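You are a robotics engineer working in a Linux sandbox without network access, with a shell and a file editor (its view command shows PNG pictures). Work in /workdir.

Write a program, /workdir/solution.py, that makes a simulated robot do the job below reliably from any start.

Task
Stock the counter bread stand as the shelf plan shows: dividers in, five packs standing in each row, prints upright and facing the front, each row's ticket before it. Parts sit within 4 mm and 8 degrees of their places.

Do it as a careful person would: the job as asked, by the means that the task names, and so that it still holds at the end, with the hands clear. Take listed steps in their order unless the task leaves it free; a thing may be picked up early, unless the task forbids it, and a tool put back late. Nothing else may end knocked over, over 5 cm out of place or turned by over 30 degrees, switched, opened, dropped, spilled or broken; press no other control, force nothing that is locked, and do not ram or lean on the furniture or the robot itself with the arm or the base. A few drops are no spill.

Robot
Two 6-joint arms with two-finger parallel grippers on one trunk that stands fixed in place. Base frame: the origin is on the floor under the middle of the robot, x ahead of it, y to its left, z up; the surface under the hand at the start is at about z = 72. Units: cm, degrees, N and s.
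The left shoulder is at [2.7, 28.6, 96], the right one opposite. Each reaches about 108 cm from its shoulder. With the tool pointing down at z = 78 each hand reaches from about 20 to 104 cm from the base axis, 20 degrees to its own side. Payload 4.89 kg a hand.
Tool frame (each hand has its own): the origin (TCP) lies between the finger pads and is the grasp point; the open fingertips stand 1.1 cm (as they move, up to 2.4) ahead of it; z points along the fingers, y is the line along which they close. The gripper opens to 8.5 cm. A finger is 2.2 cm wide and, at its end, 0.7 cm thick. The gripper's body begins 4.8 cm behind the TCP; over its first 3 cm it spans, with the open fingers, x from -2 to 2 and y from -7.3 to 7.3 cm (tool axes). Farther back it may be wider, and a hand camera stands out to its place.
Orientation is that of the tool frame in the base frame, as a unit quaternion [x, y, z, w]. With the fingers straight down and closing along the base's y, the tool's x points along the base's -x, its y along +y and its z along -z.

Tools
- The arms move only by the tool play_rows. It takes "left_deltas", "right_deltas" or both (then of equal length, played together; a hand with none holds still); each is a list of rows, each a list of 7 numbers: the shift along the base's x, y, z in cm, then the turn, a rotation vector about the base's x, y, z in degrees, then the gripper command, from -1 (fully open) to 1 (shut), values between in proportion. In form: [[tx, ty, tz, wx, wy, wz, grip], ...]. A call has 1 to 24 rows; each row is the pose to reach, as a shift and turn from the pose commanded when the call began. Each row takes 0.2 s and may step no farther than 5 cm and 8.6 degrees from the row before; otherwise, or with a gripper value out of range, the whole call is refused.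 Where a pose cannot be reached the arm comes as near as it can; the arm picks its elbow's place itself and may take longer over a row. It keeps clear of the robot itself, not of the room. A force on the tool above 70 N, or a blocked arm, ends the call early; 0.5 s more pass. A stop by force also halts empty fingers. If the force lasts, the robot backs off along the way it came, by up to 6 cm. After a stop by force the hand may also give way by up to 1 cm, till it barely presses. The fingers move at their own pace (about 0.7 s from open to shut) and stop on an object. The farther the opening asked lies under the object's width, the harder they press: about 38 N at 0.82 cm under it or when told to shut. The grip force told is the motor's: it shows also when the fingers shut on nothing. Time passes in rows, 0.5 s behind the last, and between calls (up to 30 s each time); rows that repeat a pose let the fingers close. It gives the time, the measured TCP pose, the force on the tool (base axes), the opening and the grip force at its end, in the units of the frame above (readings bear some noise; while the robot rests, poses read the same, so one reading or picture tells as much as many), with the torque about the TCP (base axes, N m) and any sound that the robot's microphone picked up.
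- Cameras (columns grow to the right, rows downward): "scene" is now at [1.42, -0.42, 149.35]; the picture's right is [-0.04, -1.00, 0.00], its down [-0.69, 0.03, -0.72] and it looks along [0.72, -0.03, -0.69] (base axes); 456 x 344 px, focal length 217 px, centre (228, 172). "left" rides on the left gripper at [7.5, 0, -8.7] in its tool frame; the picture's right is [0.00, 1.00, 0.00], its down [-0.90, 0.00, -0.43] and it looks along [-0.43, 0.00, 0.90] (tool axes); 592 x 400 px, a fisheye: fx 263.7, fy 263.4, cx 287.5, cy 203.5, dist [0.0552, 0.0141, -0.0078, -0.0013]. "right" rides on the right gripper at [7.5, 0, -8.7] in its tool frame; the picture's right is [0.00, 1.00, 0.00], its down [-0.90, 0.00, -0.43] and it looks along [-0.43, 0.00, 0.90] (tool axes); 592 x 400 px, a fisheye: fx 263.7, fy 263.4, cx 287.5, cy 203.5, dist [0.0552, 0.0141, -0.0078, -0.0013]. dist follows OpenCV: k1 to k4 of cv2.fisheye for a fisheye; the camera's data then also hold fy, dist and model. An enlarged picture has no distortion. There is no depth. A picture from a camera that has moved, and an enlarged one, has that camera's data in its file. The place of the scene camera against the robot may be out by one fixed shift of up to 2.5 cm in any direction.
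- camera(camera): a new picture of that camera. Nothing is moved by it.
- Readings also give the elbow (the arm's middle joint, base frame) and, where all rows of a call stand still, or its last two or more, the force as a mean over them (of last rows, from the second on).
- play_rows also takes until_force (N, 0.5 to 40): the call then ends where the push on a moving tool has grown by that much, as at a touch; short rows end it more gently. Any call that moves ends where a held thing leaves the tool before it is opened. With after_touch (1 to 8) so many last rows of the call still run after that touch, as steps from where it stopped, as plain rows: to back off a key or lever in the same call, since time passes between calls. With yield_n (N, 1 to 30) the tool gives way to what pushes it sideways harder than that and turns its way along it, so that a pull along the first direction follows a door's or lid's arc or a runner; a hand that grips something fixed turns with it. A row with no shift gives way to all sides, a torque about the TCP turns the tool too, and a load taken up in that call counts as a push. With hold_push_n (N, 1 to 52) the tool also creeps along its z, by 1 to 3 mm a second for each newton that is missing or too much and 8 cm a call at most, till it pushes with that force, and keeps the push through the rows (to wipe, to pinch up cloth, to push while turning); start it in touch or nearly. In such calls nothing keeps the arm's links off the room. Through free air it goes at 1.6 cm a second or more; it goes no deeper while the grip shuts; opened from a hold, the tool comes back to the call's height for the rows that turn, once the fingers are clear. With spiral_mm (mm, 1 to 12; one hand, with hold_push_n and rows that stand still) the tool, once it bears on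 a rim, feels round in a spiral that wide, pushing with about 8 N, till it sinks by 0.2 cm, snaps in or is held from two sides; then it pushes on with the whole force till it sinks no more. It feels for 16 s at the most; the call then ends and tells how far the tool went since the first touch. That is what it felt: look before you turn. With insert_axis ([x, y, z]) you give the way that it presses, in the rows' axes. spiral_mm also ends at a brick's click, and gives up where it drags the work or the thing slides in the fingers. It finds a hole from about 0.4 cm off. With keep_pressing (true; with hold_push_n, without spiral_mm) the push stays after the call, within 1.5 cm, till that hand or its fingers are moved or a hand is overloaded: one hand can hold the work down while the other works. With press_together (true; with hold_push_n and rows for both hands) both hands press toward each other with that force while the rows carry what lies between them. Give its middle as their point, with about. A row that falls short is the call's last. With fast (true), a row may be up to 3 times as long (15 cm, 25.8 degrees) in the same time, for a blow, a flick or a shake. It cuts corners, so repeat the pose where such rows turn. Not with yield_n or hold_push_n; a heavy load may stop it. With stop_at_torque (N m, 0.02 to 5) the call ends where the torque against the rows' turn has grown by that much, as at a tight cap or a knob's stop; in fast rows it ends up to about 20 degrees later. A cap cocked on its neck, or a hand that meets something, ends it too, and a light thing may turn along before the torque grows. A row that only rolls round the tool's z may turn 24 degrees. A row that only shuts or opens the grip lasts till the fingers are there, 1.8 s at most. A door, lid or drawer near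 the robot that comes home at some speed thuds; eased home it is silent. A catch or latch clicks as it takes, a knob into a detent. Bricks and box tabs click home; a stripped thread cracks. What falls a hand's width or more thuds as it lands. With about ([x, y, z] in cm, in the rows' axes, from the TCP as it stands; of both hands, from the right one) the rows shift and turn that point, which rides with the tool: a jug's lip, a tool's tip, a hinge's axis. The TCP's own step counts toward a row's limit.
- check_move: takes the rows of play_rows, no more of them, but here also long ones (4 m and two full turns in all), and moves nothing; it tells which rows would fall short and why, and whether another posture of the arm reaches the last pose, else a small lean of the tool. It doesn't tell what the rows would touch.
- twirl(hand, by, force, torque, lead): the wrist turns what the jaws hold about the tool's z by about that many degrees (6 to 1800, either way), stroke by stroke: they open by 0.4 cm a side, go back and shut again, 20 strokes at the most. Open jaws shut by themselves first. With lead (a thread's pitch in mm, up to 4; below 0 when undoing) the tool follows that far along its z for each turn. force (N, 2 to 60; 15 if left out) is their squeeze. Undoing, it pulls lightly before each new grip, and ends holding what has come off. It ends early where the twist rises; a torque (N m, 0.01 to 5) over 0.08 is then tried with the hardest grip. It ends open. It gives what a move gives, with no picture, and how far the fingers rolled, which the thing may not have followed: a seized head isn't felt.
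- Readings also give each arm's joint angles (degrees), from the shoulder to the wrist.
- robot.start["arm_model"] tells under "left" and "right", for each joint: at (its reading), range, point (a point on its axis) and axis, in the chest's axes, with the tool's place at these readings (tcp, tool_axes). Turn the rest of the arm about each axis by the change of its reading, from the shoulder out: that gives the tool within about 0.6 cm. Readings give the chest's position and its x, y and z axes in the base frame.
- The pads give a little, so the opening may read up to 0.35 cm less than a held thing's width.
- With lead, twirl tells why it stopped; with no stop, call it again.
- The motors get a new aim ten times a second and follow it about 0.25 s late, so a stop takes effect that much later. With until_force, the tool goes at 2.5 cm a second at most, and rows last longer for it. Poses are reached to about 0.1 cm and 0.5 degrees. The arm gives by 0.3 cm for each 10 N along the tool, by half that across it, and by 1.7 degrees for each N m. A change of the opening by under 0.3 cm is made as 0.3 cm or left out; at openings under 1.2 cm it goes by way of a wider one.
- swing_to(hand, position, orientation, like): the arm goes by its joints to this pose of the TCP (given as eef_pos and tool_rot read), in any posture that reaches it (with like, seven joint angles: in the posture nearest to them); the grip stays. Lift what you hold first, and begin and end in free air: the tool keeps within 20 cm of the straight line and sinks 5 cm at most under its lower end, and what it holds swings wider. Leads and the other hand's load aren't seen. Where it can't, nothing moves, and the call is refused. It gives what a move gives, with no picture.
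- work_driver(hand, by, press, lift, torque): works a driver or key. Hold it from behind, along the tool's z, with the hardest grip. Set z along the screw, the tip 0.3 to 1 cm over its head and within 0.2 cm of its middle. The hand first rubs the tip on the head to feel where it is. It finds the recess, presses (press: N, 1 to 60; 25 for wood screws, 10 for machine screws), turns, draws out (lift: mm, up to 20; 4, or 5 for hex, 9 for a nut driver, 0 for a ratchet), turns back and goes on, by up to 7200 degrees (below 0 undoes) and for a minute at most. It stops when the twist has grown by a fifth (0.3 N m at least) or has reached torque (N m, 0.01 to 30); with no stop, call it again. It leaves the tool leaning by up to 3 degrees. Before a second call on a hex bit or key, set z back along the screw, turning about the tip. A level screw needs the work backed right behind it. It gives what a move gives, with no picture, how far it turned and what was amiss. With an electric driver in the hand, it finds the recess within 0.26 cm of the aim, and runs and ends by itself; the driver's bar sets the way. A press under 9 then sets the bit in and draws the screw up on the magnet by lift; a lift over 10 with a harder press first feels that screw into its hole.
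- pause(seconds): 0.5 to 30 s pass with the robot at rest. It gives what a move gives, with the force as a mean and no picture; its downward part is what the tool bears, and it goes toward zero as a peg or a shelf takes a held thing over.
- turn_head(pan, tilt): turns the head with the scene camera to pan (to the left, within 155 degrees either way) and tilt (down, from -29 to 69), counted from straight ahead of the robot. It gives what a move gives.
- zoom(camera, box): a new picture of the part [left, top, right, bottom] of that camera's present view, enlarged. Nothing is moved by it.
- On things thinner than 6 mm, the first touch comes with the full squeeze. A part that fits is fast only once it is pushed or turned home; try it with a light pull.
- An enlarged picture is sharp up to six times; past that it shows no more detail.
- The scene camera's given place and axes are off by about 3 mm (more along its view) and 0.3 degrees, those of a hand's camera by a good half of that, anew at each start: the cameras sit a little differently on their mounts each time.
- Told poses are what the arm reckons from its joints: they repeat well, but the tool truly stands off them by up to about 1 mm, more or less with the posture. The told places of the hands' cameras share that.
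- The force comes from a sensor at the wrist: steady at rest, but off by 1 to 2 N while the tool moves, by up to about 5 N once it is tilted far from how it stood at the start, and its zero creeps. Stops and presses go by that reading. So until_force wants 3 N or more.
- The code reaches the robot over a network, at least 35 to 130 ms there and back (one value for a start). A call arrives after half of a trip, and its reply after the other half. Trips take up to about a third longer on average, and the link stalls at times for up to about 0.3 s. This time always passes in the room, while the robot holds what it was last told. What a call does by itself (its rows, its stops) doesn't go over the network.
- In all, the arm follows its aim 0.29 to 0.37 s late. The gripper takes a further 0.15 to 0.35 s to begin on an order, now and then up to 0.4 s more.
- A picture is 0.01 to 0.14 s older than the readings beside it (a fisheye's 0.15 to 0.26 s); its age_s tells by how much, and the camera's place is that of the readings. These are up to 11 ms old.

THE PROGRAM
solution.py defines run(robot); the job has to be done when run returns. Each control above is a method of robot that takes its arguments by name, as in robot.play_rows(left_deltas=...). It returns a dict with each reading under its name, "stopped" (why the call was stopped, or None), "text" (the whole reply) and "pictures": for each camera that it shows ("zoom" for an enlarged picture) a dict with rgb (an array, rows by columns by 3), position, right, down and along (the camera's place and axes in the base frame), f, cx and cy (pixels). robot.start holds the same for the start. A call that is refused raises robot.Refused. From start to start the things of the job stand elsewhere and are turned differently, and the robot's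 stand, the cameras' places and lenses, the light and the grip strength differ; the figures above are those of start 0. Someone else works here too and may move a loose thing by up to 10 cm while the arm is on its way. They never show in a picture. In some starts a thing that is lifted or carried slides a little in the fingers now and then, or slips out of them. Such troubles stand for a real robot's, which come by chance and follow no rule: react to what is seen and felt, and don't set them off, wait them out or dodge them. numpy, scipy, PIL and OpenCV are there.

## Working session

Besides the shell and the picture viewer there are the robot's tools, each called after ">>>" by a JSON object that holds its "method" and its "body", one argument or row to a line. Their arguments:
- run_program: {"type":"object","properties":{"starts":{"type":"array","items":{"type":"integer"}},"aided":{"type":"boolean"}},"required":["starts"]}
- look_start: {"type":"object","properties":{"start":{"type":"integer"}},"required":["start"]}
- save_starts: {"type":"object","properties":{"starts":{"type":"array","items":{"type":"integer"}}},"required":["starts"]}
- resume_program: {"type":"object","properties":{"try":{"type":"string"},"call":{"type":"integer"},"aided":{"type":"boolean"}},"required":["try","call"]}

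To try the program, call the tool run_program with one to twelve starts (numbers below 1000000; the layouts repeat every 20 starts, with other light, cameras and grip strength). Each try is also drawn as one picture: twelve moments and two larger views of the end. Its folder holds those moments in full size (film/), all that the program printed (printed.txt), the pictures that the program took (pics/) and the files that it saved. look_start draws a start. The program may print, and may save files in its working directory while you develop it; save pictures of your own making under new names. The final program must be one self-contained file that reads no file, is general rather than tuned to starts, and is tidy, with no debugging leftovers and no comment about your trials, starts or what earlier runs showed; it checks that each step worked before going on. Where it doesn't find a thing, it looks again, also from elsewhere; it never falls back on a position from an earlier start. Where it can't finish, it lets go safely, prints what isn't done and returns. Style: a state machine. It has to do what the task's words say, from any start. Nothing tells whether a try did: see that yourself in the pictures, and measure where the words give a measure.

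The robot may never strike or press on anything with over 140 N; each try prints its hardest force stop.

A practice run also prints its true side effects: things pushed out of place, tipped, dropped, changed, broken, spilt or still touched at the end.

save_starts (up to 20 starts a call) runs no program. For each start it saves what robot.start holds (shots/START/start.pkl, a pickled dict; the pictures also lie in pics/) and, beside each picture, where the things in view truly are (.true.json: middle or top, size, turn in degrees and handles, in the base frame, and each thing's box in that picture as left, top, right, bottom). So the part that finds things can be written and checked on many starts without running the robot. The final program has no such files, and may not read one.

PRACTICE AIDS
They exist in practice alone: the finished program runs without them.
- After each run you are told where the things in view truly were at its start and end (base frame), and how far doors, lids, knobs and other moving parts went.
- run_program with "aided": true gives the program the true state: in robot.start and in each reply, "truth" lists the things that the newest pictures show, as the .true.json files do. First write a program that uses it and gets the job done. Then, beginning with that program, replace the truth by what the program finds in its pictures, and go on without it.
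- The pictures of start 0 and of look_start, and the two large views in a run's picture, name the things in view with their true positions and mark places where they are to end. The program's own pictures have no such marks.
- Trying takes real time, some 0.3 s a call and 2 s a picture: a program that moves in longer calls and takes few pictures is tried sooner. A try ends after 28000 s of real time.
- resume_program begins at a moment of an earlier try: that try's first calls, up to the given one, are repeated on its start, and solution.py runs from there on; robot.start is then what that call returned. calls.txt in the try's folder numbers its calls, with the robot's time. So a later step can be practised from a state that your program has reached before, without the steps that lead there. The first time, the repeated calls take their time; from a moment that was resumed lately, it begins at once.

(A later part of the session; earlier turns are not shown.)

```bash
cd /workdir/dev; cat src/d_hand.py src/e_parts.py
```

```text
# ---------------------------------------------------------------- arms and hands

FULL_OPENING = 8.5
SOFT_SQUEEZE = 4.7
FINGERS_DOWN = frame([-1, 0, 0], [0, 0, -1])
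CAMERA_ON_TOOL = frame([0, 1, 0], [-0.43, 0, 0.903], [7.5, 0, -8.7])
TRAVEL_Z = TABLE_Z + 18.0


def tip_reach(opening):
    """How far the fingertips stand ahead of the TCP."""
    return float(np.interp(opening, [0, 2, 3.5, 5, 6.5, 8.5], [2.38, 2.36, 2.25, 2.03, 1.72, 1.1]))


def gripper_boxes(tool, opening):
    """Boxes (pose, low, high) round the fingers, their links and the palm."""
    tip, half = tip_reach(opening), opening / 2
    finger = [((-1.2, half - 0.1, tip - 4.0), (1.2, half + 1.4, tip + 0.1)),
              ((-1.6, half + 0.1, tip - 6.0), (1.6, half + 3.3, tip - 3.9)),
              ((-2.0, min(half, 0.6 + half / 2), -8.5), (2.0, 6.8, tip - 5.3))]
    return ([(tool @ turn(z=angle), low, high) for angle in (0, 180) for low, high in finger]
            + [(tool, (-3.2, -4.0, -14.0), (3.2, 4.0, -6.0))])


def gripper_corners(opening):
    """Outer points of the knuckles, the camera, the box opposite it and the wrist, in the tool's axes."""
    spans = [((-1.5, 1.5), opening / 2 + 3.2, (tip_reach(opening) - 4.35,)), ((-2.0, 2.0), 6.75, (-7.3,)),
             ((6.4, 9.9), 1.9, (-8.3, -11.6)), ((-5.4,), 1.7, (-8.4, -12.2)), ((-4.0, 4.0), 4.0, (-14, -20, -28))]
    return np.array([(x, y, z) for xs, half, zs in spans for x in xs for y in (-half, half) for z in zs])


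def any_inside(points, boxes):
    for pose, low, high in boxes:
        local = apply(inverse(pose), points)
        if np.all((local > low) & (local < high), axis=-1).any():
            return True
    return False


class Arm:
    """Closed-form kinematics of one arm in its elbow-up posture; the left mirrors the right."""

    def __init__(self, model, chest):
        points, axes = np.array(model["point"]), np.array(model["axis"])
        self.mirror = np.array([1.0, np.sign(axes[0][2]), 1.0])
        self.base = points[0] + chest
        self.upper = np.linalg.norm(np.cross(points[3] - points[1], axes[1]))
        self.fore = np.linalg.norm(np.cross(points[4] - points[3], axes[1]))
        self.offset = abs((points[5] - points[0]) @ axes[1])
        self.wrist = abs((points[6] - points[5]) @ axes[5])
        self.tool = abs((model["tcp"] - points[5]) @ axes[6])

    def solve(self, tool):
        """Angles that fix the tool's orientation (pan, pitch, swing, roll), and the reach to spare."""
        x_axis, z_axis = tool[:3, 0] * self.mirror, tool[:3, 2] * self.mirror
        wrist = (tool[:3, 3] - self.base) * self.mirror - self.tool * z_axis
        radius = np.sqrt(max(wrist[0] ** 2 + wrist[1] ** 2 - self.offset ** 2, 1.0))
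        pan = np.arctan2(wrist[1], wrist[0]) - np.arctan2(self.offset, radius)
        back = turn(z=-np.degrees(pan))[:3, :3]
        x_axis, z_axis = back @ x_axis, back @ z_axis
        pitch = np.arctan2(-z_axis[0], -z_axis[2])
        link = np.array([np.cos(pitch), 0, -np.sin(pitch)])
        roll = np.arctan2(z_axis @ np.cross(x_axis, link), -link @ x_axis)
        stretch = np.hypot(radius - self.wrist * link[0], wrist[2] - self.wrist * link[2])
        angles = np.degrees([pan, pitch, np.arccos(np.clip(z_axis[1], -1, 1)), roll])
        return angles, min(self.upper + self.fore - stretch, stretch - 22.0)

    def reaches(self, tool, spare=0.5):
        (pan, _, swing, roll), left_over = self.solve(tool)
        return left_over >= spare and abs(roll) < 170 and 20 < swing < 160 and abs(pan) < 75

    def orientation(self, angles):
        pan, pitch, swing, roll = angles
        axes = (turn(z=pan) @ turn(y=pitch) @ turn(x=-swing) @ turn(y=roll))[:3, :3]
        return frame(-axes[:, 0] * self.mirror, axes[:, 1] * self.mirror)


class Link:
    """The robot, with its newest readings kept at hand."""

    def __init__(self, robot):
        self.robot = robot
        self.readings = dict(robot.start)

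    def call(self, control, **arguments):
        reply = getattr(self.robot, control)(**arguments)
        self.readings.update(reply)
        return reply


class Hand:
    """One arm with its gripper. Moves return why they were stopped, or None."""

    def __init__(self, link, side):
        self.link, self.side = link, side
        self.arm = Arm(link.readings["arm_model"][side], np.array(link.readings["chest position"]))
        self.asked, self.trim = self.opening, 0.0
        self.rest = shift(38, 1.24 * self.arm.base[1], TABLE_Z + 32) @ FINGERS_DOWN
        self.tall_things = []

    def reading(self, name):
        return self.link.readings[f"{self.side}_{name}"]

    @property
    def pose(self):
        pose = shift(*self.reading("eef_pos"))
        pose[:3, :3] = Rotation.from_quat(self.reading("tool_rot")).as_matrix()
        return pose

    @property
    def opening(self):
        return self.reading("opening")

    @property
    def squeeze(self):
        return self.reading("grasp_force")

    @property
    def force(self):
        return np.array(self.reading("wrist_force"))

    def play(self, poses, opening=None, **options):
        """Plays one row for each pose, in as few calls as it takes."""
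        if opening is not None:
            self.asked = opening
        grip = float(np.clip(1 - 2 * self.asked / FULL_OPENING, -1, 1))
        origin = self.pose
        for first in range(0, len(poses), 24):
            batch = poses[first:first + 24]
            rows = [[*(pose[:3, 3] - origin[:3, 3]).tolist(), *untwist(pose @ inverse(origin))[3:].tolist(), grip]
                    for pose in batch]
            stopped = self.link.call("play_rows", **{f"{self.side}_deltas": rows}, **options)["stopped"]
            if stopped:
                return stopped
            origin = batch[-1]
        return None

    def line(self, start, end, step):
        """Poses on a straight line, with the wrist turning the way that its joints allow."""
        first, last = self.arm.solve(start)[0], self.arm.solve(end)[0]
        distance, angle = apart(start, end)
        count = int(max(1, np.ceil(distance / step), np.ceil(angle / 8)))
        while True:
            poses = [shift(*(start[:3, 3] + share * (end[:3, 3] - start[:3, 3])))
                     @ self.arm.orientation(first + share * (last - first))
                     for share in np.linspace(0, 1, count + 1)]
            if all(apart(a, b)[1] < 8.3 for a, b in zip(poses, poses[1:])):
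                return poses[1:]
            count += 1 + count // 8

    def follow(self, legs, opening=None, **options):
        """Goes through the legs, each a goal pose and the length of a row on the way there."""
        poses, start = [], self.pose
        for end, step in legs:
            poses += self.line(start, end, step)
            start = end
        return self.play(poses + poses[-1:] * 2, opening, **options)

    def go(self, goal, step=3.0, opening=None, **options):
        return self.follow([(goal, step)], opening, **options)

    def passes(self, tool):
        """Whether the hand, with a part in it, keeps off the tall things."""
        load = [(x, y, 6.5) for x in (-6, 6) for y in (-3, 3)]
        return not any_inside(apply(tool, [*gripper_corners(FULL_OPENING), *load]), self.tall_things)

    def travel(self, goal, opening=None):
        """Goes up, across and down, over the low things and round the tall ones."""
        ends = [shift(z=max(TRAVEL_Z - pose[2, 3], 0)) @ pose for pose in (self.pose, goal)]
        way = ends
        for back in (8, 16):
            if not all(self.passes(pose) for a, b in zip(way, way[1:]) for pose in self.line(a, b, 2.0)[1:-2]):
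                way = [ends[0], *(shift(x=-back) @ end for end in ends if end[0, 3] > 80), ends[1]]
        stopped = self.follow([(way[0], 2.5), *((pose, 4.5) for pose in way[1:]), (goal, 2.5)], opening)
        if not stopped and not near(self.pose, goal, 0.5, 1.5):
            stopped = self.go(goal)
        return stopped

    def grip(self, opening):
        return self.play([self.pose], opening)

    def pinch(self, grip):
        """Closes on something that bears little; what the squeeze turns out to be trims the next pinch."""
        for _ in range(3):
            self.grip(grip.ask + self.trim)
            self.trim = float(np.clip(self.trim + (self.squeeze - SOFT_SQUEEZE) / 80, -0.15, 0.1))
            if 2.5 < self.squeeze < 7:
                return
            self.grip(grip.width + 0.4)
        self.grip(grip.ask + self.trim)

    def park(self):
        if apart(self.pose, self.rest)[0] > 2:
            return self.travel(self.rest)
        return None

    def viewpoint(self, target, distance, yaw=0.0):
        """A pose within reach from which the camera sees the target as steeply as it can, or None."""
        outward = unit((target - self.arm.base) * [1, 1, 0])
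        for slant in range(0, 61, 5):
            tool = twist([0, 0, 0, *(slant * np.cross(outward, UP))]) @ turn(z=yaw) @ FINGERS_DOWN
            sight = apply(tool @ CAMERA_ON_TOOL @ turn(x=12), [0, 0, distance])
            tool = shift(*(target - sight)) @ tool
            if self.arm.reaches(tool, 1.0) and tool[2, 3] > TABLE_Z + 14 and self.passes(tool):
                return tool
        return None


# ---------------------------------------------------------------- the kinds of part

# pose: the tool in the part's axes; width: of the part between the pads; ajar, ask: openings before and in the hold.
Grip = collections.namedtuple("Grip", "pose width ajar ask cost")


def grip_pose(tip, width, yaw, tilt):
    """The tool coming from above with its fingertips at a point of the part, tilted in the plane of its pads."""
    return shift(*tip) @ turn(z=yaw) @ FINGERS_DOWN @ turn(y=tilt) @ shift(z=-tip_reach(width))


def distinct(fits, least, distance):
    """The poses of the fits that are good enough, without those that repeat a better one."""
    poses = []
    for pose, share in sorted(fits, key=lambda found: -found.share):
        if share >= least and all(apart(pose, other)[0] > distance for other in poses):
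            poses.append(pose)
    return poses


class Part:
    """What the kinds of part have in common. Each kind gives:

    half: half its size; shapes: what is seen of it; grips: the ways to hold it;
    play_in_hand, play_in_seat: how far its pose may be off there;
    entry: the height over its seat at which it is still free; push: the force that ends its way down;
    probes: sideways shifts to try in turn if it catches; let_go: by how much the fingers open from it."""

    half = np.zeros(3)
    probes = [(0, 0)]

    def box(self, pose, margin=0.0):
        return pose, -self.half - margin, self.half + margin

    def as_gripped(self, pose):
        """The pose that the part takes when the fingers close on it."""
        return levelled(pose)

    def as_set_down(self, seat):
        return seat


def nose_down(angle, back, up):
    """A divider tipped forward about its lower back corner, and shifted."""
    return shift(10.85 + back, 0, up - 2.5) @ turn(y=-angle) @ shift(-10.85, 0, 2.5)


class Divider(Part):
    name = "divider"
    half = np.array([10.85, 0.15, 2.5])
    shapes = [Shape("white edge", strip([(-10.8, 2.5), (10.8, 2.5)], -0.16, 0.16))]
    grips = [Grip(grip_pose((0, 0, -0.15), 0.3, yaw, tilt), 0.3, 2.0, 0.0, abs(tilt) / 15)
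             for yaw in (0, 180) for tilt in (0, -15, -30, -45)]
    play_in_hand, play_in_seat = [0.6, 0.05, 0.1, 0, 0.7, 0.4], [0.4, 0.15, 0.3, 0, 1.5, 0.5]
    entry, push, let_go = nose_down(4, -0.7, 7), 10, 1.2
    way_down = [(nose_down(10, 0, 4.3), 0.15), (nose_down(0, 0, 0.4), 0.2), (shift(z=-0.2), 0.15)]
    probes = [(0, 0), (0, 0), (0, 0.2), (0, -0.2)]

    def clues(self, view):
        """Wood that is far from all print comes first."""
        prints = [spot for paint in (*COLOURS, "yellow") for spot in view.spots(paint, TABLE_Z + 4, 4)]
        return sorted(view.spots("wood", TABLE_Z + 2, 10),
                      key=lambda spot: -min([12, *(np.linalg.norm(spot - other) for other in prints)]))[:3]

    def sightings(self, view, expected=None):
        """Top edges that stand over a wooden rack."""
        gleam = (view.mask("white edge") > 0.5).astype(np.uint8)
        lines = cv2.HoughLinesP(gleam, 1, np.pi / 360, 50, minLineLength=60, maxLineGap=6)
        fits = []
        for line in [] if lines is None else lines.reshape(-1, 2, 2):
            ends = view.onto(line, TABLE_Z + 5.8)
            if not (on_counter(ends).all() and view.shows(ends).any()):
                continue
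            guess = frame((ends[1] - ends[0]) * np.sign(ends[1, 0] - ends[0, 0] + 1e-6), UP, ends.mean(0) - 2.5 * UP)
            along = np.arange(-16, 16, 0.25)
            beside = apply(guess, [[(x, y, -1.3) for x in along] for y in (-1.0, -0.6, 0.6, 1.0)])
            wooden = along[sample(view.mask("wood"), view.project(beside)).max(0) > 0.5]
            if len(wooden) > 24 and np.ptp(wooden) < 13:
                guess = guess @ shift(x=wooden.min() + 5)
                if not any(near(guess, found.pose, 0.6, 1) for found in fits):
                    fits.append(fit(self.shapes, [view], guess, [0.5, 1, 0, 0, 0, 4], reaches=(8, 5, 3)))
        poses = distinct([found for found in fits if self.overhangs(view, found.pose)], 0.4, 2.5)
        return sorted(poses, key=lambda pose: abs(pose[1, 3]) if expected is None else apart(pose, expected)[0])

    def overhangs(self, view, pose):
        """Whether the top edge also stands out from the bare counter, as no gap between two things does."""
        lines = apply(pose, [[(x, y, 2.5) for x in np.arange(-10.5, 10.6, 0.25)] for y in (-0.6, 0, 0.6)])
        bare = sample(view.colour, view.project(lines)).min(axis=(0, 2)) > 0.5
        return np.sum(bare & (sample(view.mask("white edge"), view.project(lines))[1] > 0.5) & view.shows(lines[1])) > 10


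def askew(yaw, lean, up):
    """A pack turned and leant about its bottom, and lifted. Turned, it is shorter than its row is wide."""
    return shift(0, -yaw / 130, up - 3.3) @ turn(z=yaw) @ turn(y=lean) @ shift(z=3.3)


class Pack(Part):
    half = np.array([1.75, 5.85, 3.3])
    grips = [Grip(grip_pose((0, 0, abs(tilt) / 90 - 0.2), 3.5, yaw, tilt), 3.48, 5.3, 3.31, cost + abs(tilt) / 15)
             for yaw, cost in ((-90, 0), (90, 1.5)) for tilt in (0, -10, 10, -20, 20, -30, 30)]
    play_in_hand, play_in_seat = [0.05, 0.04, 0.5, 0.7, 5, 1.5], [1.0, 0.4, 0.05, 1, 10, 5]
    entry, push, let_go = askew(-20, -4, 7.2), 4, 0.55
    way_down = [(askew(-20, -4, 6.9), 0.4), (askew(-20, -7, 2.9), 0.45), (askew(0, -7, 1.2), 0.25),
                (askew(0, -7, 0.5), 0.35), (askew(0, -7, -0.2), 0.15)]

    def __init__(self, colour):
        self.name, self.colour = f"{colour} pack", colour
        self.shapes = [Shape(colour, band())]

    def clues(self, view):
        spots = view.spots(self.colour, TABLE_Z + 5.5, 8)
        return [np.mean([other for other in spots if np.linalg.norm(other - spot) < 16], axis=0) for spot in spots]

    def sightings(self, view, expected=None):
        """Standing packs; those with none in front of them come first."""
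        guesses = headed_all_ways(view.spots(self.colour, TABLE_Z + 5.7, 4), shift(0.8, -2.3, -2) @ turn(y=15), 20)
        poses = distinct(search(self.shapes, view, guesses, 2.5, [2, 2, 0.1, 1, 3, 15], tries=30), 0.62, 3.0)
        return sorted(poses, key=lambda pose: sum((inverse(pose) @ other)[0, 3] < -1 for other in poses))

    def as_gripped(self, pose):
        upright = levelled(pose)
        return upright @ shift(x=-2.3 * pose[:3, 2] @ upright[:3, 0])

    def as_set_down(self, seat):
        """Upright on the place of its bottom, which leaves room for a finger behind it."""
        return levelled(seat) @ shift(x=-3.4 * seat[0, 2])


class Ticket(Part):
    half = np.array([0.2, 2.8, 2.2])
    grips = ([Grip(grip_pose((0, 0, 0.3), 0.4, yaw, tilt), 0.4, 1.8, 0.0, abs(tilt) / 15)
              for yaw in (-90, 90) for tilt in (0, -15, 15, -30, 30, 45)]
             + [Grip(grip_pose((0, 0, 1.0), 0, 0, tilt) @ shift(z=1.8), 5.6, 6.6, 5.3, 4 + abs(tilt) / 15)
                for tilt in (-15, -25, -35, -45)])
    play_in_hand, play_in_seat = [0.1, 0.3, 0.2, 3, 1.5, 1], [0.3, 0.3, 0.3, 3, 3, 2]
    entry, push, let_go = shift(z=2.4), 6, 0.9
    way_down = [(shift(z=2.2), 0.2), (shift(z=-0.2), 0.15)]
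    probes = [(0, 0), (0, 0), (0.17, 0), (-0.17, 0), (0, 0.2), (0, -0.2)]

    def __init__(self, colour):
        self.name, self.colour = f"{colour} ticket", colour
        self.shapes = [Shape((colour, "yellow"), cuboid((-0.2, -2.8, -1.1), self.half)),
                       Shape("yellow", plate(-2.58, 2.58, -1.1, 1.0, -0.2))]

    def clues(self, view):
        return [pose[:3, 3] for pose in self.sightings(view)] + view.spots("yellow", TABLE_Z + 3, 10)

    def sightings(self, view, expected=None):
        """The ticket with its price in view, or from any side if it is where it was expected."""
        def along(pose, x, z):
            return apply(pose, [(x, y, z) for y in np.linspace(-2.3, 2.3, 12)])

        fits = [] if expected is None else search(self.shapes, view, [expected], 1.5, [0.5, 0.5, 0.05, 0, 1.5, 4])
        if not distinct(fits, 0.5, 0):
            guesses = headed_all_ways(view.spots("yellow", TABLE_Z + 3, 4), np.eye(4), 15)
            guesses = [guess for guess in guesses if apply(inverse(guess), view.eye)[0] < -2]
            fits = [found for found in search(self.shapes, view, guesses, 2.5, [2, 2, 0.05, 0, 1, 10], tries=24)
                    if view.painted("yellow", along(found.pose, -0.2, 0.3)) > 0.3]
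        fits = [found for found in fits if view.painted(self.colour, along(found.pose, -0.1, 2.1)) > 0.2]
        return distinct(fits, 0.5, 4.0)[:1]
```

```bash
cd /workdir/dev; cat src/f_cameras.py; cat z_log.py; cat ed.py r.sh
```

```text
# ---------------------------------------------------------------- cameras

CLOSE, WIDE, WIDEST = [118, 33, 458, 373], [88, 0, 488, 400], [48, 0, 528, 400]


def white_point(pictures):
    """The colour of the counter top in the pictures."""
    top = np.array([(x, y, TABLE_Z) for x in range(52, 100) for y in range(-60, 60)], float)
    views = [View(picture, 1.0, np.eye(4)) for picture in pictures]
    pixels = np.concatenate([sample(view.colour, view.project(top)[None])[0, view.shows(top)] for view in views])
    low, high = np.percentile(pixels.min(1), [75, 92])
    return np.median(pixels[(pixels.min(1) >= low) & (pixels.min(1) <= high)], axis=0)


class HandCamera:
    """The camera on a hand. Its true seat is found from where it sees the open finger pads."""

    def __init__(self, hand):
        self.hand = hand
        self.white, self.correction = None, np.eye(4)

    def shoot(self, box):
        return self.hand.link.call("zoom", camera=self.hand.side, box=box)["pictures"]["zoom"]

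    def calibrate(self):
        """Moves the open hand to its rest; the brightest of the pictures on the way leaves only the fingers dark."""
        hand, pictures, seats = self.hand, [], []
        inward = -np.sign(hand.rest[1, 3])
        for forward, yaw in ((22, 25), (10, -20), (0, 0), (5, 45), (0, -45)):
            hand.travel(shift(x=forward) @ hand.rest @ turn(z=-inward * yaw), FULL_OPENING)
            pictures.append(self.shoot(CLOSE))
            seats.append(untwist(inverse(hand.pose) @ View(pictures[-1], 1.0, np.eye(4)).pose))
            if len(pictures) < 3:
                continue
            self.white = white_point(pictures)
            blend = dict(pictures[0], rgb=np.max([picture["rgb"] for picture in pictures], axis=0))
            view = View(blend, self.white, np.eye(4), FINGER_BACKS)
            view.pose = twist(np.mean(seats, axis=0))
            pads = fit([OPEN_PADS], [view], np.eye(4), [0.2] * 6, reaches=(18, 10, 5, 3))
            if pads.share > 0.6:
                self.correction = inverse(view.pose) @ inverse(pads.pose) @ view.pose
                return

    def look(self, box=None):
        screens = gripper_boxes(self.hand.pose, self.hand.opening) + self.hand.tall_things
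        return View(self.shoot(box or WIDE), self.white, self.correction, screens)


class SceneCamera:
    """The head camera. Its views are put together from enlarged tiles."""

    ZOOM = 4

    def __init__(self, link):
        self.link = link
        self.correction = np.eye(4)

    def look(self, points, screens=()):
        whole = self.link.call("camera", camera="scene")["pictures"]["scene"]
        plain = View(whole, 1.0, self.correction)
        tile = plain.size // self.ZOOM
        pixels = np.clip(plain.project(points), 0, plain.size)
        counts = np.maximum(np.ceil(np.ptp(pixels, axis=0) / tile), 1).astype(int)
        corner = np.clip((pixels.min(0) + pixels.max(0) - counts * tile) // 2, 0, plain.size - counts * tile)
        tiles = [[self.tile(corner + tile * (column, row), tile) for column in range(counts[0])]
                 for row in range(counts[1])]
        joined = dict(tiles[0][0], rgb=np.vstack([np.hstack([each["rgb"] for each in row]) for row in tiles]))
        return View(joined, white_point([whole]), self.correction, screens)

    def tile(self, corner, size):
        box = [int(edge) for edge in (*corner, *(corner + size))]
        return self.link.call("zoom", camera="scene", box=box)["pictures"]["zoom"]

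    def calibrate(self, view, stand):
        """Shifts the camera, and this view of it, so that it sees the stand where a hand has measured it."""
        seen = fit([STAND], [view], slide(STAND, view, stand, 5).pose, [1.5, 1.5, 1.5, 0, 0, 0.3])
        if seen.share > 0.7:
            change = inverse(view.pose) @ stand @ inverse(seen.pose) @ view.pose
            self.correction, view.pose = self.correction @ change, view.pose @ change




# ======== DEV LOGGER
import pickle,time,traceback
_EV=[];_OUT=[None];_J=[None];_TR=[None]
np.set_printoptions(suppress=True,precision=2,linewidth=200)
_N={'divider':'divider','green pack':'soft roll pack','blue pack':'milk roll pack','pink pack':'bean roll pack','green ticket':'soft roll ticket','blue ticket':'milk roll ticket','pink ticket':'bean roll ticket'}
def _truth(name):
    o=[]
    for t in _TR[0] or []:
        if name in t['name']:
            P=shift(*t['centre'])@turn(z=t['yaw']+90)
            if 'stand' in t['name']: P[2,3]=72
            o.append((P,t))
    return o
def _w(*a):
    if _OUT[0] is None: _OUT[0]=open('res.txt','w')
    print(*[round(float(x),2) if isinstance(x,(float,np.floating)) else x for x in a],file=_OUT[0],flush=True)
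def note(tag,*a):
    _EV.append(('note',tag,a))
    if tag=='stand':
        T=_truth('stand');P=a[1];_w('   stand',a[0],untwist(inverse(T[0][0])@P)[[0,1,2,5]] if T else (P[:3,3],round(heading(P),1)))
    elif tag=='part':
        P=a[2];T=sorted(_truth(_N[a[0]]),key=lambda t:apart(t[0],P)[0]);S=_J[0].counter.stand;r=untwist(inverse(levelled(P))@P)[3:5]
        e=''
        if T and apart(T[0][0],P)[0]<3: e='err %s dyaw %.1f truetilt %s'%(levelled(P)[:3,:3].T@(P-T[0][0])[:3,3],(heading(P)-heading(T[0][0])+90)%180-90,T[0][1]['tilt'])
        _w('   part',a[0],float(a[1]),'at',(inverse(S)@P)[:3,3],'roll,lean',r.round(1),'yaw %.1f'%heading(inverse(S)@P),e)
    else: _w('  ',tag,*a)
class _Proxy:
    def __init__(s,r): s.r=r;s.start=r.start;s.Refused=r.Refused;s.n=0;_TR[0]=r.start.get('truth')
    def __getattr__(s,name):
        def f(**k):
            r=getattr(s.r,name)(**k);s.n+=1
            if r.get('truth'): _TR[0]=r['truth']
            _EV.append(('call',s.n,name,{a:b for a,b in r.items() if a not in('pictures','text')},[a for a in k]))
            if r.get('stopped'): _w('   STOP call',s.n,r['stopped'][:60],*[(r[h+'_eef_pos'],r[h+'_wrist_force']) for h in('left','right') if h+'_deltas' in k])
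            if 'thud' in r['text']: _w('   THUD call',s.n)
            return r
        return f
_vi=View.__init__
def _view(s,picture,white,correction,screens=()):
    _vi(s,picture,white,correction,screens)
    if not np.isscalar(white):
        _EV.append(('view',dict(picture,rgb=cv2.imencode('.jpg',picture['rgb'][:,:,::-1],[1,96,cv2.IMWRITE_JPEG_SAMPLING_FACTOR,cv2.IMWRITE_JPEG_SAMPLING_FACTOR_444])[1]),white,correction,list(screens),_TR[0],_J[0].hand.pose,_J[0].counter.stand,_J[0].state))
        _w('   view',sum(e[0]=='view' for e in _EV)-1)
def run(robot):
    View.__init__=_view
    p=_Proxy(robot);job=_J[0]=Job(p);t0=time.time();job.state=''
    import inspect
    src=inspect.getsource(Job) if False else None
    names=[n for n in vars(Job) if not n.startswith('_')];names=names[names.index('prepare'):]
    def wrap(n,f):
        def g(*a):
            job.state=n
            _w(n,job.part.name if job.todo else '',len(job.counter.placed),'call',p.n,'t',job.link.readings.get('time_s'),*a);_EV.append(('state',n));return f(*a)
        g.__name__=n;return g
    for n in names: setattr(job,n,wrap(n,getattr(job,n)))
    try: job.run()
    except Exception: _w(traceback.format_exc());print('CRASH')
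    finally:
        try:
            if job.counter.stand is not None:
                v=job.scene.look(apply(job.counter.stand,[(x,y,z) for x in(-15,14) for y in(-20,20) for z in(0,10)]))
                cv2.imwrite('end.png',np.clip(v.colour[:,:,::-1]*200,0,255).astype(np.uint8))
                if _TR[0]:
                    S=_truth('stand')[0][0]
                    for n in _N.values(): _w('END',n,*['(%.1f %.1f %.1f y%d t%d)'%(*(inverse(S)@P)[:3,3],heading(inverse(S)@P),t['tilt']) for P,t in _truth(n)])
        except Exception: _w(traceback.format_exc())
        _w('real',time.time()-t0);pickle.dump(_EV,open('log.pkl','wb'))
def sub(f,a,b):
    import glob
    f=glob.glob('/workdir/dev/src/'+f+'_*.py')[0] if len(f)==1 else f
    s=open(f).read();assert s.count(a)==1,(f,a,s.count(a));open(f,'w').write(s.replace(a,b))
#!/bin/bash
# compact res
awk '/^   view/{printf " v%s",$2;next} /^   /{sub(/^ +/," | ");printf "%s",$0;next} {printf "\n%s",$0}' /workdir/runs/$1/res.txt | sed 's/stopped in row/row/; s/(right hand): the force on the tool[a-z ]*//; s/(left hand): the force on the tool[a-z ]*//; s/  */ /g'
```

```bash
cd /workdir/dev; cat src/g_job.py
```

```text
# ---------------------------------------------------------------- what is known of the counter

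# seat: the part's pose in the stand's axes.
Task = collections.namedtuple("Task", "part seat")
Leg = collections.namedtuple("Leg", "cost hand grip seat")

COUNTER = np.array([(x, y, TABLE_Z + z) for x, z in ((48, 0), (118, 28)) for y in (-72, 66)])


class GiveUp(Exception):
    pass


class Counter:
    """The stand with the parts that are in it, and the shelf plan behind it."""

    def __init__(self):
        self.stand = self.plan = self.order = None
        self.placed = []

    def find_stand(self, view):
        guesses = headed_all_ways(view.spots("slate", TABLE_Z + 3, 25), shift(z=-3), 15)
        fits = search([STAND], view, guesses, 15, [3, 3, 1.5, 0, 0, 8])
        if fits and fits[0].share > 0.7:
            self.stand = shift(z=TABLE_Z - fits[0].pose[2, 3]) @ fits[0].pose
        return self.stand is not None

    def read_plan(self, view):
        """Finds the card, and reads the rows' colours off it from left to right."""
        label = shift(z=-4.3) @ PLAN_LEAN @ shift(y=-PLAN_COLUMNS[1])
        guesses = [shift(*spot) @ turn(z=angle) @ label
                   for spot in view.spots("yellow", TABLE_Z + 4.4, 8) for angle in range(-45, 46, 15)]
        for card in distinct(search(PLAN, view, guesses, 6, [3, 3, 0.3, 0, 0, 10]), 0.65, 0)[:1]:
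            stripes = [apply(card, [(0, y + 1.1, z) for z in range(9, 24)]) for y in PLAN_COLUMNS]
            order = [max(COLOURS, key=lambda colour: view.painted(colour, stripe)) for stripe in stripes]
            if len(set(order)) == 3:
                self.plan, self.order = card, order
        return self.plan is not None

    def plan_boxes(self):
        return [] if self.plan is None else [(self.plan, *PLAN_BOX)]

    def part_boxes(self, margin=0.0, but=None):
        return [task.part.box(self.stand @ task.seat, margin) for task in self.placed if task is not but]

    def stand_boxes(self):
        return [(self.stand, *box) for box in STAND_BOXES]

    def obstacles(self):
        low_things = (np.eye(4), (0, -200, 0), (200, 200, TABLE_Z + 3.5))
        return [low_things, *self.plan_boxes(), *self.stand_boxes(), *self.part_boxes()]

    def fit_stand(self, view, guess, spread, screens=()):
        """Fits the stand's outline together with the slots, or the dividers in them."""
        dividers = [task for task in self.placed if isinstance(task.part, Divider)]
        shapes = [STAND, *(Shape("white edge", [apply(seat, part.shapes[0].faces[0])]) for part, seat in dividers)]
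        hidden = [*screens, *((guess, *box) for box in HOLDER_BOXES + SIDE_BOXES * (len(dividers) == 2))]
        for part, seat in self.placed:
            hidden.append(part.box(guess @ seat @ shift(z=-0.4 * isinstance(part, Divider)), 0.3))
        return fit(shapes + [SLOTS] * (len(dividers) < 2), [view], guess, spread, hidden)

    def tasks(self):
        """The job in the plan's order. The middle row comes last, so that packs can change hands in it."""
        divider, packs = Divider(), [Pack(colour) for colour in self.order]
        return ([Task(divider, shift(1.9, y, 4.9)) for y in SLOT_Y]
                + [Task(packs[row], shift(8.72 - 3.62 * place, ROW_Y[row], 5.7) @ turn(y=15))
                   for row in (0, 2, 1) for place in range(5)]
                + [Task(Ticket(colour), shift(-12.25, y, 3.0)) for colour, y in zip(self.order, ROW_Y)])

    def stops(self, part):
        """Free seats where a part can be left for another hand or grip."""
        def count(y):
            return sum(isinstance(task.part, type(part)) and abs(task.seat[1, 3] - y) < 3 for task in self.placed)

        if isinstance(part, Pack):
            return [shift(-6.5, y, 5.7) for y in ROW_Y if count(y) < 4]
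        if isinstance(part, Ticket):
            return [shift(-12.25, y, 3.0) @ turn(z=yaw) for y in ROW_Y if not count(y) for yaw in (0, 180)]
        return []


def first_leg(counter, hands, task, source):
    """The first leg of the easiest way to bring a part to its seat, or None."""
    part, obstacles = task.part, counter.obstacles()

    def holds(pose):
        costs = {}
        for hand, (index, grip) in itertools.product(hands, enumerate(part.grips)):
            tool = pose @ grip.pose
            if (all(hand.arm.reaches(shift(z=lift) @ tool) for lift in (0, TRAVEL_Z - tool[2, 3]))
                    and not any_inside(apply(tool, gripper_corners(grip.width + part.let_go)), obstacles)):
                strain = 0.5 * max(0.0, 2.5 - hand.arm.solve(tool)[1])
                costs[hand, index] = grip.cost / 2 + strain + abs(tool[1, 3] - hand.arm.base[1]) / 100
        return costs

    def easiest(start, seat, end):
        legs = [Leg(start[key] + end[key], key[0], part.grips[key[1]], seat) for key in start if key in end]
        return min(legs, key=lambda leg: leg.cost, default=Leg(np.inf, None, None, seat))

    seats = [task.seat, task.seat @ turn(z=180)] if isinstance(part, Divider) else [task.seat]
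    start, ends = holds(part.as_gripped(source)), [holds(counter.stand @ part.as_set_down(seat)) for seat in seats]
    ways = [easiest(start, seat, end) for seat, end in zip(seats, ends)]
    for stop in counter.stops(part):
        if min(way.cost for way in ways) > 4 and apart(counter.stand @ stop, source)[0] > 3:
            between = holds(counter.stand @ stop)
            leg = easiest(start, stop, between)
            ways.append(leg._replace(cost=leg.cost + 3 + easiest(between, task.seat, ends[0]).cost))
    return min((way for way in ways if way.hand), key=lambda way: way.cost, default=None)


# ---------------------------------------------------------------- the state machine

class Job:
    """Each state is a method that does one step, checks it and returns the next state."""

    TRIES = 8

    def __init__(self, robot):
        self.link = Link(robot)
        self.hands = [Hand(self.link, side) for side in ("left", "right")]
        self.cameras = {hand: HandCamera(hand) for hand in self.hands}
        self.scene = SceneCamera(self.link)
        self.counter = Counter()
        self.hand = self.hands[0]
        self.todo, self.leg, self.held, self.overview = None, None, None, None
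        self.loose = {}
        self.visits = collections.Counter()

    def run(self):
        state = self.prepare
        while state:
            self.visits[state] += 1
            try:
                if self.visits[state] > 3 * self.TRIES:
                    raise GiveUp(f"the step '{state.__name__}' does not succeed")
                state = state()
            except (GiveUp, self.link.robot.Refused) as reason:
                state = self.give_up(reason)

    # -- helpers

    @property
    def task(self):
        return self.todo[0]

    @property
    def part(self):
        return self.task.part

    def use(self, hand):
        """Only one hand works over the counter at a time."""
        if hand is not self.hand:
            self.hand.park()
            self.hand = hand
        return hand

    def look(self, box=None):
        return self.cameras[self.hand].look(box)

    def look_at(self, spot, distance, yaw=0.0):
        """A view of a spot from the hand on its side, or None if no hand gets there."""
        for hand in sorted(self.hands, key=lambda hand: abs(hand.arm.base[1] - spot[1]) - 20 * (hand is self.hand)):
            pose = hand.viewpoint(spot, distance, yaw)
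            if pose is not None and not self.use(hand).travel(pose, FULL_OPENING):
                return self.look()
        return None

    def look_over_counter(self):
        self.hand.park()
        self.overview = self.scene.look(COUNTER, self.counter.plan_boxes())
        return self.overview

    def loose_parts(self, view, expected=None):
        """The poses of the parts of the present kind that the view shows, apart from those in their seats."""
        view.screens += self.counter.part_boxes(0.2)
        return [pose for pose in self.part.sightings(view, expected)
                if not any_inside(pose[:3, 3], self.counter.part_boxes(0.3) + self.counter.plan_boxes())]

    def holding(self):
        grip = self.leg.grip
        return max(self.hand.asked, 0.15) < self.hand.opening < grip.width + 0.5 and self.hand.squeeze > 0.7

    def measure_stand(self, view, screens=()):
        """Brings the stand's pose up to date; False if the view doesn't show it near its last place."""
        found = self.counter.fit_stand(view, self.counter.stand, [0.3, 0.3, 0.04, 0, 0, 0.6], screens)
        note("stand", found.share, found.pose)
        if found.share > 0.55:
            self.counter.stand = shift(z=TABLE_Z - found.pose[2, 3]) @ found.pose
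        return found.share > 0.55

    def tool_for(self, offset):
        """The tool's pose that has the held part this far off its seat, in the stand's axes."""
        seat = self.part.as_set_down(self.leg.seat)
        place = shift(*seat[:3, 3])
        return self.counter.stand @ place @ offset @ inverse(place) @ seat @ inverse(self.held)

    def lookout(self):
        """Beside the seat and over everything, with the camera between the slots or straight over a divider."""
        stand, over = self.counter.stand, self.tool_for(shift(z=14.4 - self.leg.seat[2, 3]))
        eye = (inverse(stand) @ over @ CAMERA_ON_TOOL)[1, 3]
        for y in [0] if isinstance(self.part, Divider) else sorted(SLOT_Y, key=lambda y: abs(y - eye)):
            pose = shift(*((y - eye) * stand[:3, 1])) @ over
            if self.hand.arm.reaches(pose) and self.hand.passes(pose):
                return pose
        return over

    def feel_back_wall(self, probe):
        """Lowers a divider into the back slot and backs it up to the wall; gives the shift that this calls for."""
        hand, low = self.hand, self.tool_for(probe @ nose_down(4, 0, 4.3))
        back = self.counter.stand[:3, 0]
        if hand.go(shift(*(-0.7 * back)) @ low, 0.3, until_force=4):
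            return None
        hand.follow([(shift(*(-0.4 * back)) @ low, 0.1), (shift(*(0.7 * back)) @ low, 0.055)], until_force=3)
        note("wall", (hand.pose - low)[:3, 3] @ back, hand.force)
        return shift(x=(hand.pose - low)[:3, 3] @ back - 0.06) @ probe

    # -- states

    def prepare(self):
        for hand in self.hands:
            self.cameras[hand].calibrate()
            hand.park()
        return self.survey

    def survey(self):
        counter, overview = self.counter, self.look_over_counter()
        if not counter.find_stand(overview):
            raise GiveUp("the stand is not to be seen")
        view = self.look_at(counter.stand[:3, 3], 36)
        found = fit([STAND, SLOTS], [view], slide(STAND, view, counter.stand, 14).pose, [2, 2, 0.1, 0, 0, 3],
                    reaches=(24, 12, 6, 3))
        counter.stand = found.pose
        if not self.measure_stand(view):
            return self.survey
        self.scene.calibrate(overview, counter.stand)
        if not counter.read_plan(overview):
            raise GiveUp("the shelf plan is not to be seen")
        overview.screens = counter.plan_boxes()
        for hand in self.hands:
            hand.tall_things = counter.plan_boxes()
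        self.todo = counter.tasks()
        return self.choose

    def choose(self):
        self.visits.clear()
        if not self.todo:
            return self.finish
        return self.approach if self.loose.get(self.part) else self.find

    def find(self):
        """Has a hand look wherever the scene camera gives a clue to the part."""
        if self.visits[self.find] > 1:
            self.look_over_counter()
        self.overview.screens = self.counter.plan_boxes() + self.counter.part_boxes(0.5)
        tried = []
        for clue in self.part.clues(self.overview):
            if all(np.linalg.norm(clue - other) > 8 for other in tried):
                tried.append(clue)
                view = self.look_at(clue, 25)
                self.loose[self.part] = self.loose_parts(view) if view else []
                if self.loose[self.part]:
                    return self.approach
        if self.visits[self.find] > 2:
            raise GiveUp(f"a {self.part.name} is not to be found")
        return self.find

    def approach(self):
        """Hovers over the part and looks again, till it is right under the fingers."""
        source = self.loose[self.part][0]
        self.leg = first_leg(self.counter, self.hands, self.task, source)
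        if not self.leg:
            raise GiveUp(f"no hand can bring the {self.part.name} to its place")
        note("leg", self.leg.hand.side, untwist(self.leg.grip.pose @ inverse(FINGERS_DOWN))[3:], self.leg.seat[:3, 3])
        hover = shift(z=8) @ self.part.as_gripped(source) @ self.leg.grip.pose
        if self.use(self.leg.hand).travel(hover, self.leg.grip.ajar):
            return self.approach
        view = self.look()
        if any_inside(source[:3, 3], [(self.counter.stand, (-14, -19, 0), (13, 19, 12))]):
            found = fit(self.part.shapes, [view], source, self.part.play_in_seat)
            seen = [found.pose] + self.loose[self.part][1:] if found.share > 0.4 else []
        else:
            seen = self.loose_parts(view, source)
        self.loose[self.part] = seen
        if not seen:
            return self.find
        note("part", self.part.name, 1, seen[0])
        return self.grasp if near(levelled(seen[0]), levelled(source), 1.5, 6) else self.approach

    def grasp(self):
        hand, grip = self.hand, self.leg.grip
        tool = self.part.as_gripped(self.loose[self.part][0]) @ grip.pose
        hand.go(shift(z=4.5) @ tool, 1.5)
        if not hand.go(tool, 0.5, until_force=6):
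            hand.pinch(grip) if grip.ask else hand.grip(0.0)
            if self.holding():
                self.held = inverse(grip.pose)
                self.loose[self.part].pop(0)
                self.visits[self.insert] = 0
                return self.carry
            hand.grip(grip.ajar)
        hand.go(shift(z=8) @ tool, 2)
        return self.approach

    def carry(self):
        self.hand.go(shift(z=3) @ self.hand.pose, 1)
        stopped = self.holding() and self.hand.travel(self.lookout())
        if not self.holding():
            return self.lost
        return self.carry if stopped else self.align

    def align(self):
        """Measures the stand, and the part in the fingers, in one picture."""
        view, tool = self.look(WIDEST if isinstance(self.part, Divider) else WIDE), self.hand.pose
        if not self.measure_stand(view, [self.part.box(tool @ self.held, 0.4)]):
            raise GiveUp("the stand is gone")
        found = fit(self.part.shapes, [view], tool @ self.held, self.part.play_in_hand, reaches=(24, 12, 6, 4))
        note("part", self.part.name, found.share, found.pose)
        if found.share > 0.3:
            self.held = inverse(tool) @ found.pose
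        return self.insert

    def insert(self):
        hand, part, attempt = self.hand, self.part, self.visits[self.insert] - 1
        probe = shift(*part.probes[attempt % len(part.probes)])
        entry = self.tool_for(probe @ part.entry)
        stopped = hand.follow([(shift(z=max((hand.pose - entry)[2, 3], 0)) @ entry, 2), (entry, 1.5)])
        if not stopped and isinstance(part, Divider):
            probe = self.feel_back_wall(probe)
        if not stopped and probe is not None:
            hand.follow([(self.tool_for(probe @ pose), step) for pose, step in part.way_down], until_force=part.push)
        if not self.holding():
            return self.lost
        note("in", (hand.pose - self.tool_for(np.eye(4)))[:3, 3], hand.force)
        if (hand.pose - self.tool_for(np.eye(4)))[2, 3] < 0.6:
            return self.release
        if attempt >= self.TRIES:
            raise GiveUp(f"the {part.name} does not go in")
        hand.go(shift(z=(entry - hand.pose)[2, 3] + 1.5) @ hand.pose, 1)
        return self.align

    def release(self):
        hand, part = self.hand, self.part
        upright, self.held = self.tool_for(np.eye(4)), None
        hand.grip(self.leg.grip.width + part.let_go)
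        hand.follow([(shift(z=lift) @ upright, step) for lift, step in ((1.7, 0.35), (3.8, 0.7), (9, 2))])
        return self.verify

    def verify(self):
        part, seat = self.part, self.counter.stand @ self.leg.seat
        leaned = self.visits[self.lean]
        guess = seat if leaned else self.counter.stand @ part.as_set_down(self.leg.seat)
        found = fit(part.shapes, [self.look()], guess, part.play_in_seat, self.counter.stand_boxes())
        note("part", part.name, found.share, found.pose)
        if found.share < 0.3:
            raise GiveUp("not there")
        if apart(self.leg.seat, self.task.seat)[0] > 0.1:
            self.loose[part].insert(0, found.pose)
            return self.approach
        if isinstance(part, Pack) and not leaned:
            self.standing = found.pose
            return self.lean
        self.counter.placed.append(self.todo.pop(0))
        return self.choose

    def lean(self):
        """Tips the pack back against the one behind it with the outside of the shut fingers."""
        hand, grip = self.hand, self.leg.grip
        foot = shift(*self.standing[:3, 3]) @ turn(z=heading(self.counter.stand))

        def at(x, z):
            return foot @ shift(x, 0, z) @ grip.pose

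        hand.follow([(at(-3.2, 6), 1), (at(-3.2, 3.5), 1)], 0.0)
        hand.follow([(at(-3.2, 1.5), 0.5), (at(-1.45, 1.5), 0.25)], until_force=4)
        hand.follow([(at(-1.8, 2), 0.5), (at(0, 9), 2)])
        hand.grip(grip.ajar)
        return self.verify

    def lost(self):
        """The part has left the fingers: it is looked for afresh."""
        self.held = None
        self.hand.grip(FULL_OPENING)
        self.loose[self.part] = []
        self.visits[self.find] = 1
        return self.find

    def finish(self):
        self.hand.park()
        print("The stand is stocked.")

    def give_up(self, reason):
        self.hand.park()
        print(f"Stopped: {reason}. Not done:", ", ".join(task.part.name for task in self.todo or []))


def run(robot):
    Job(robot).run()
```

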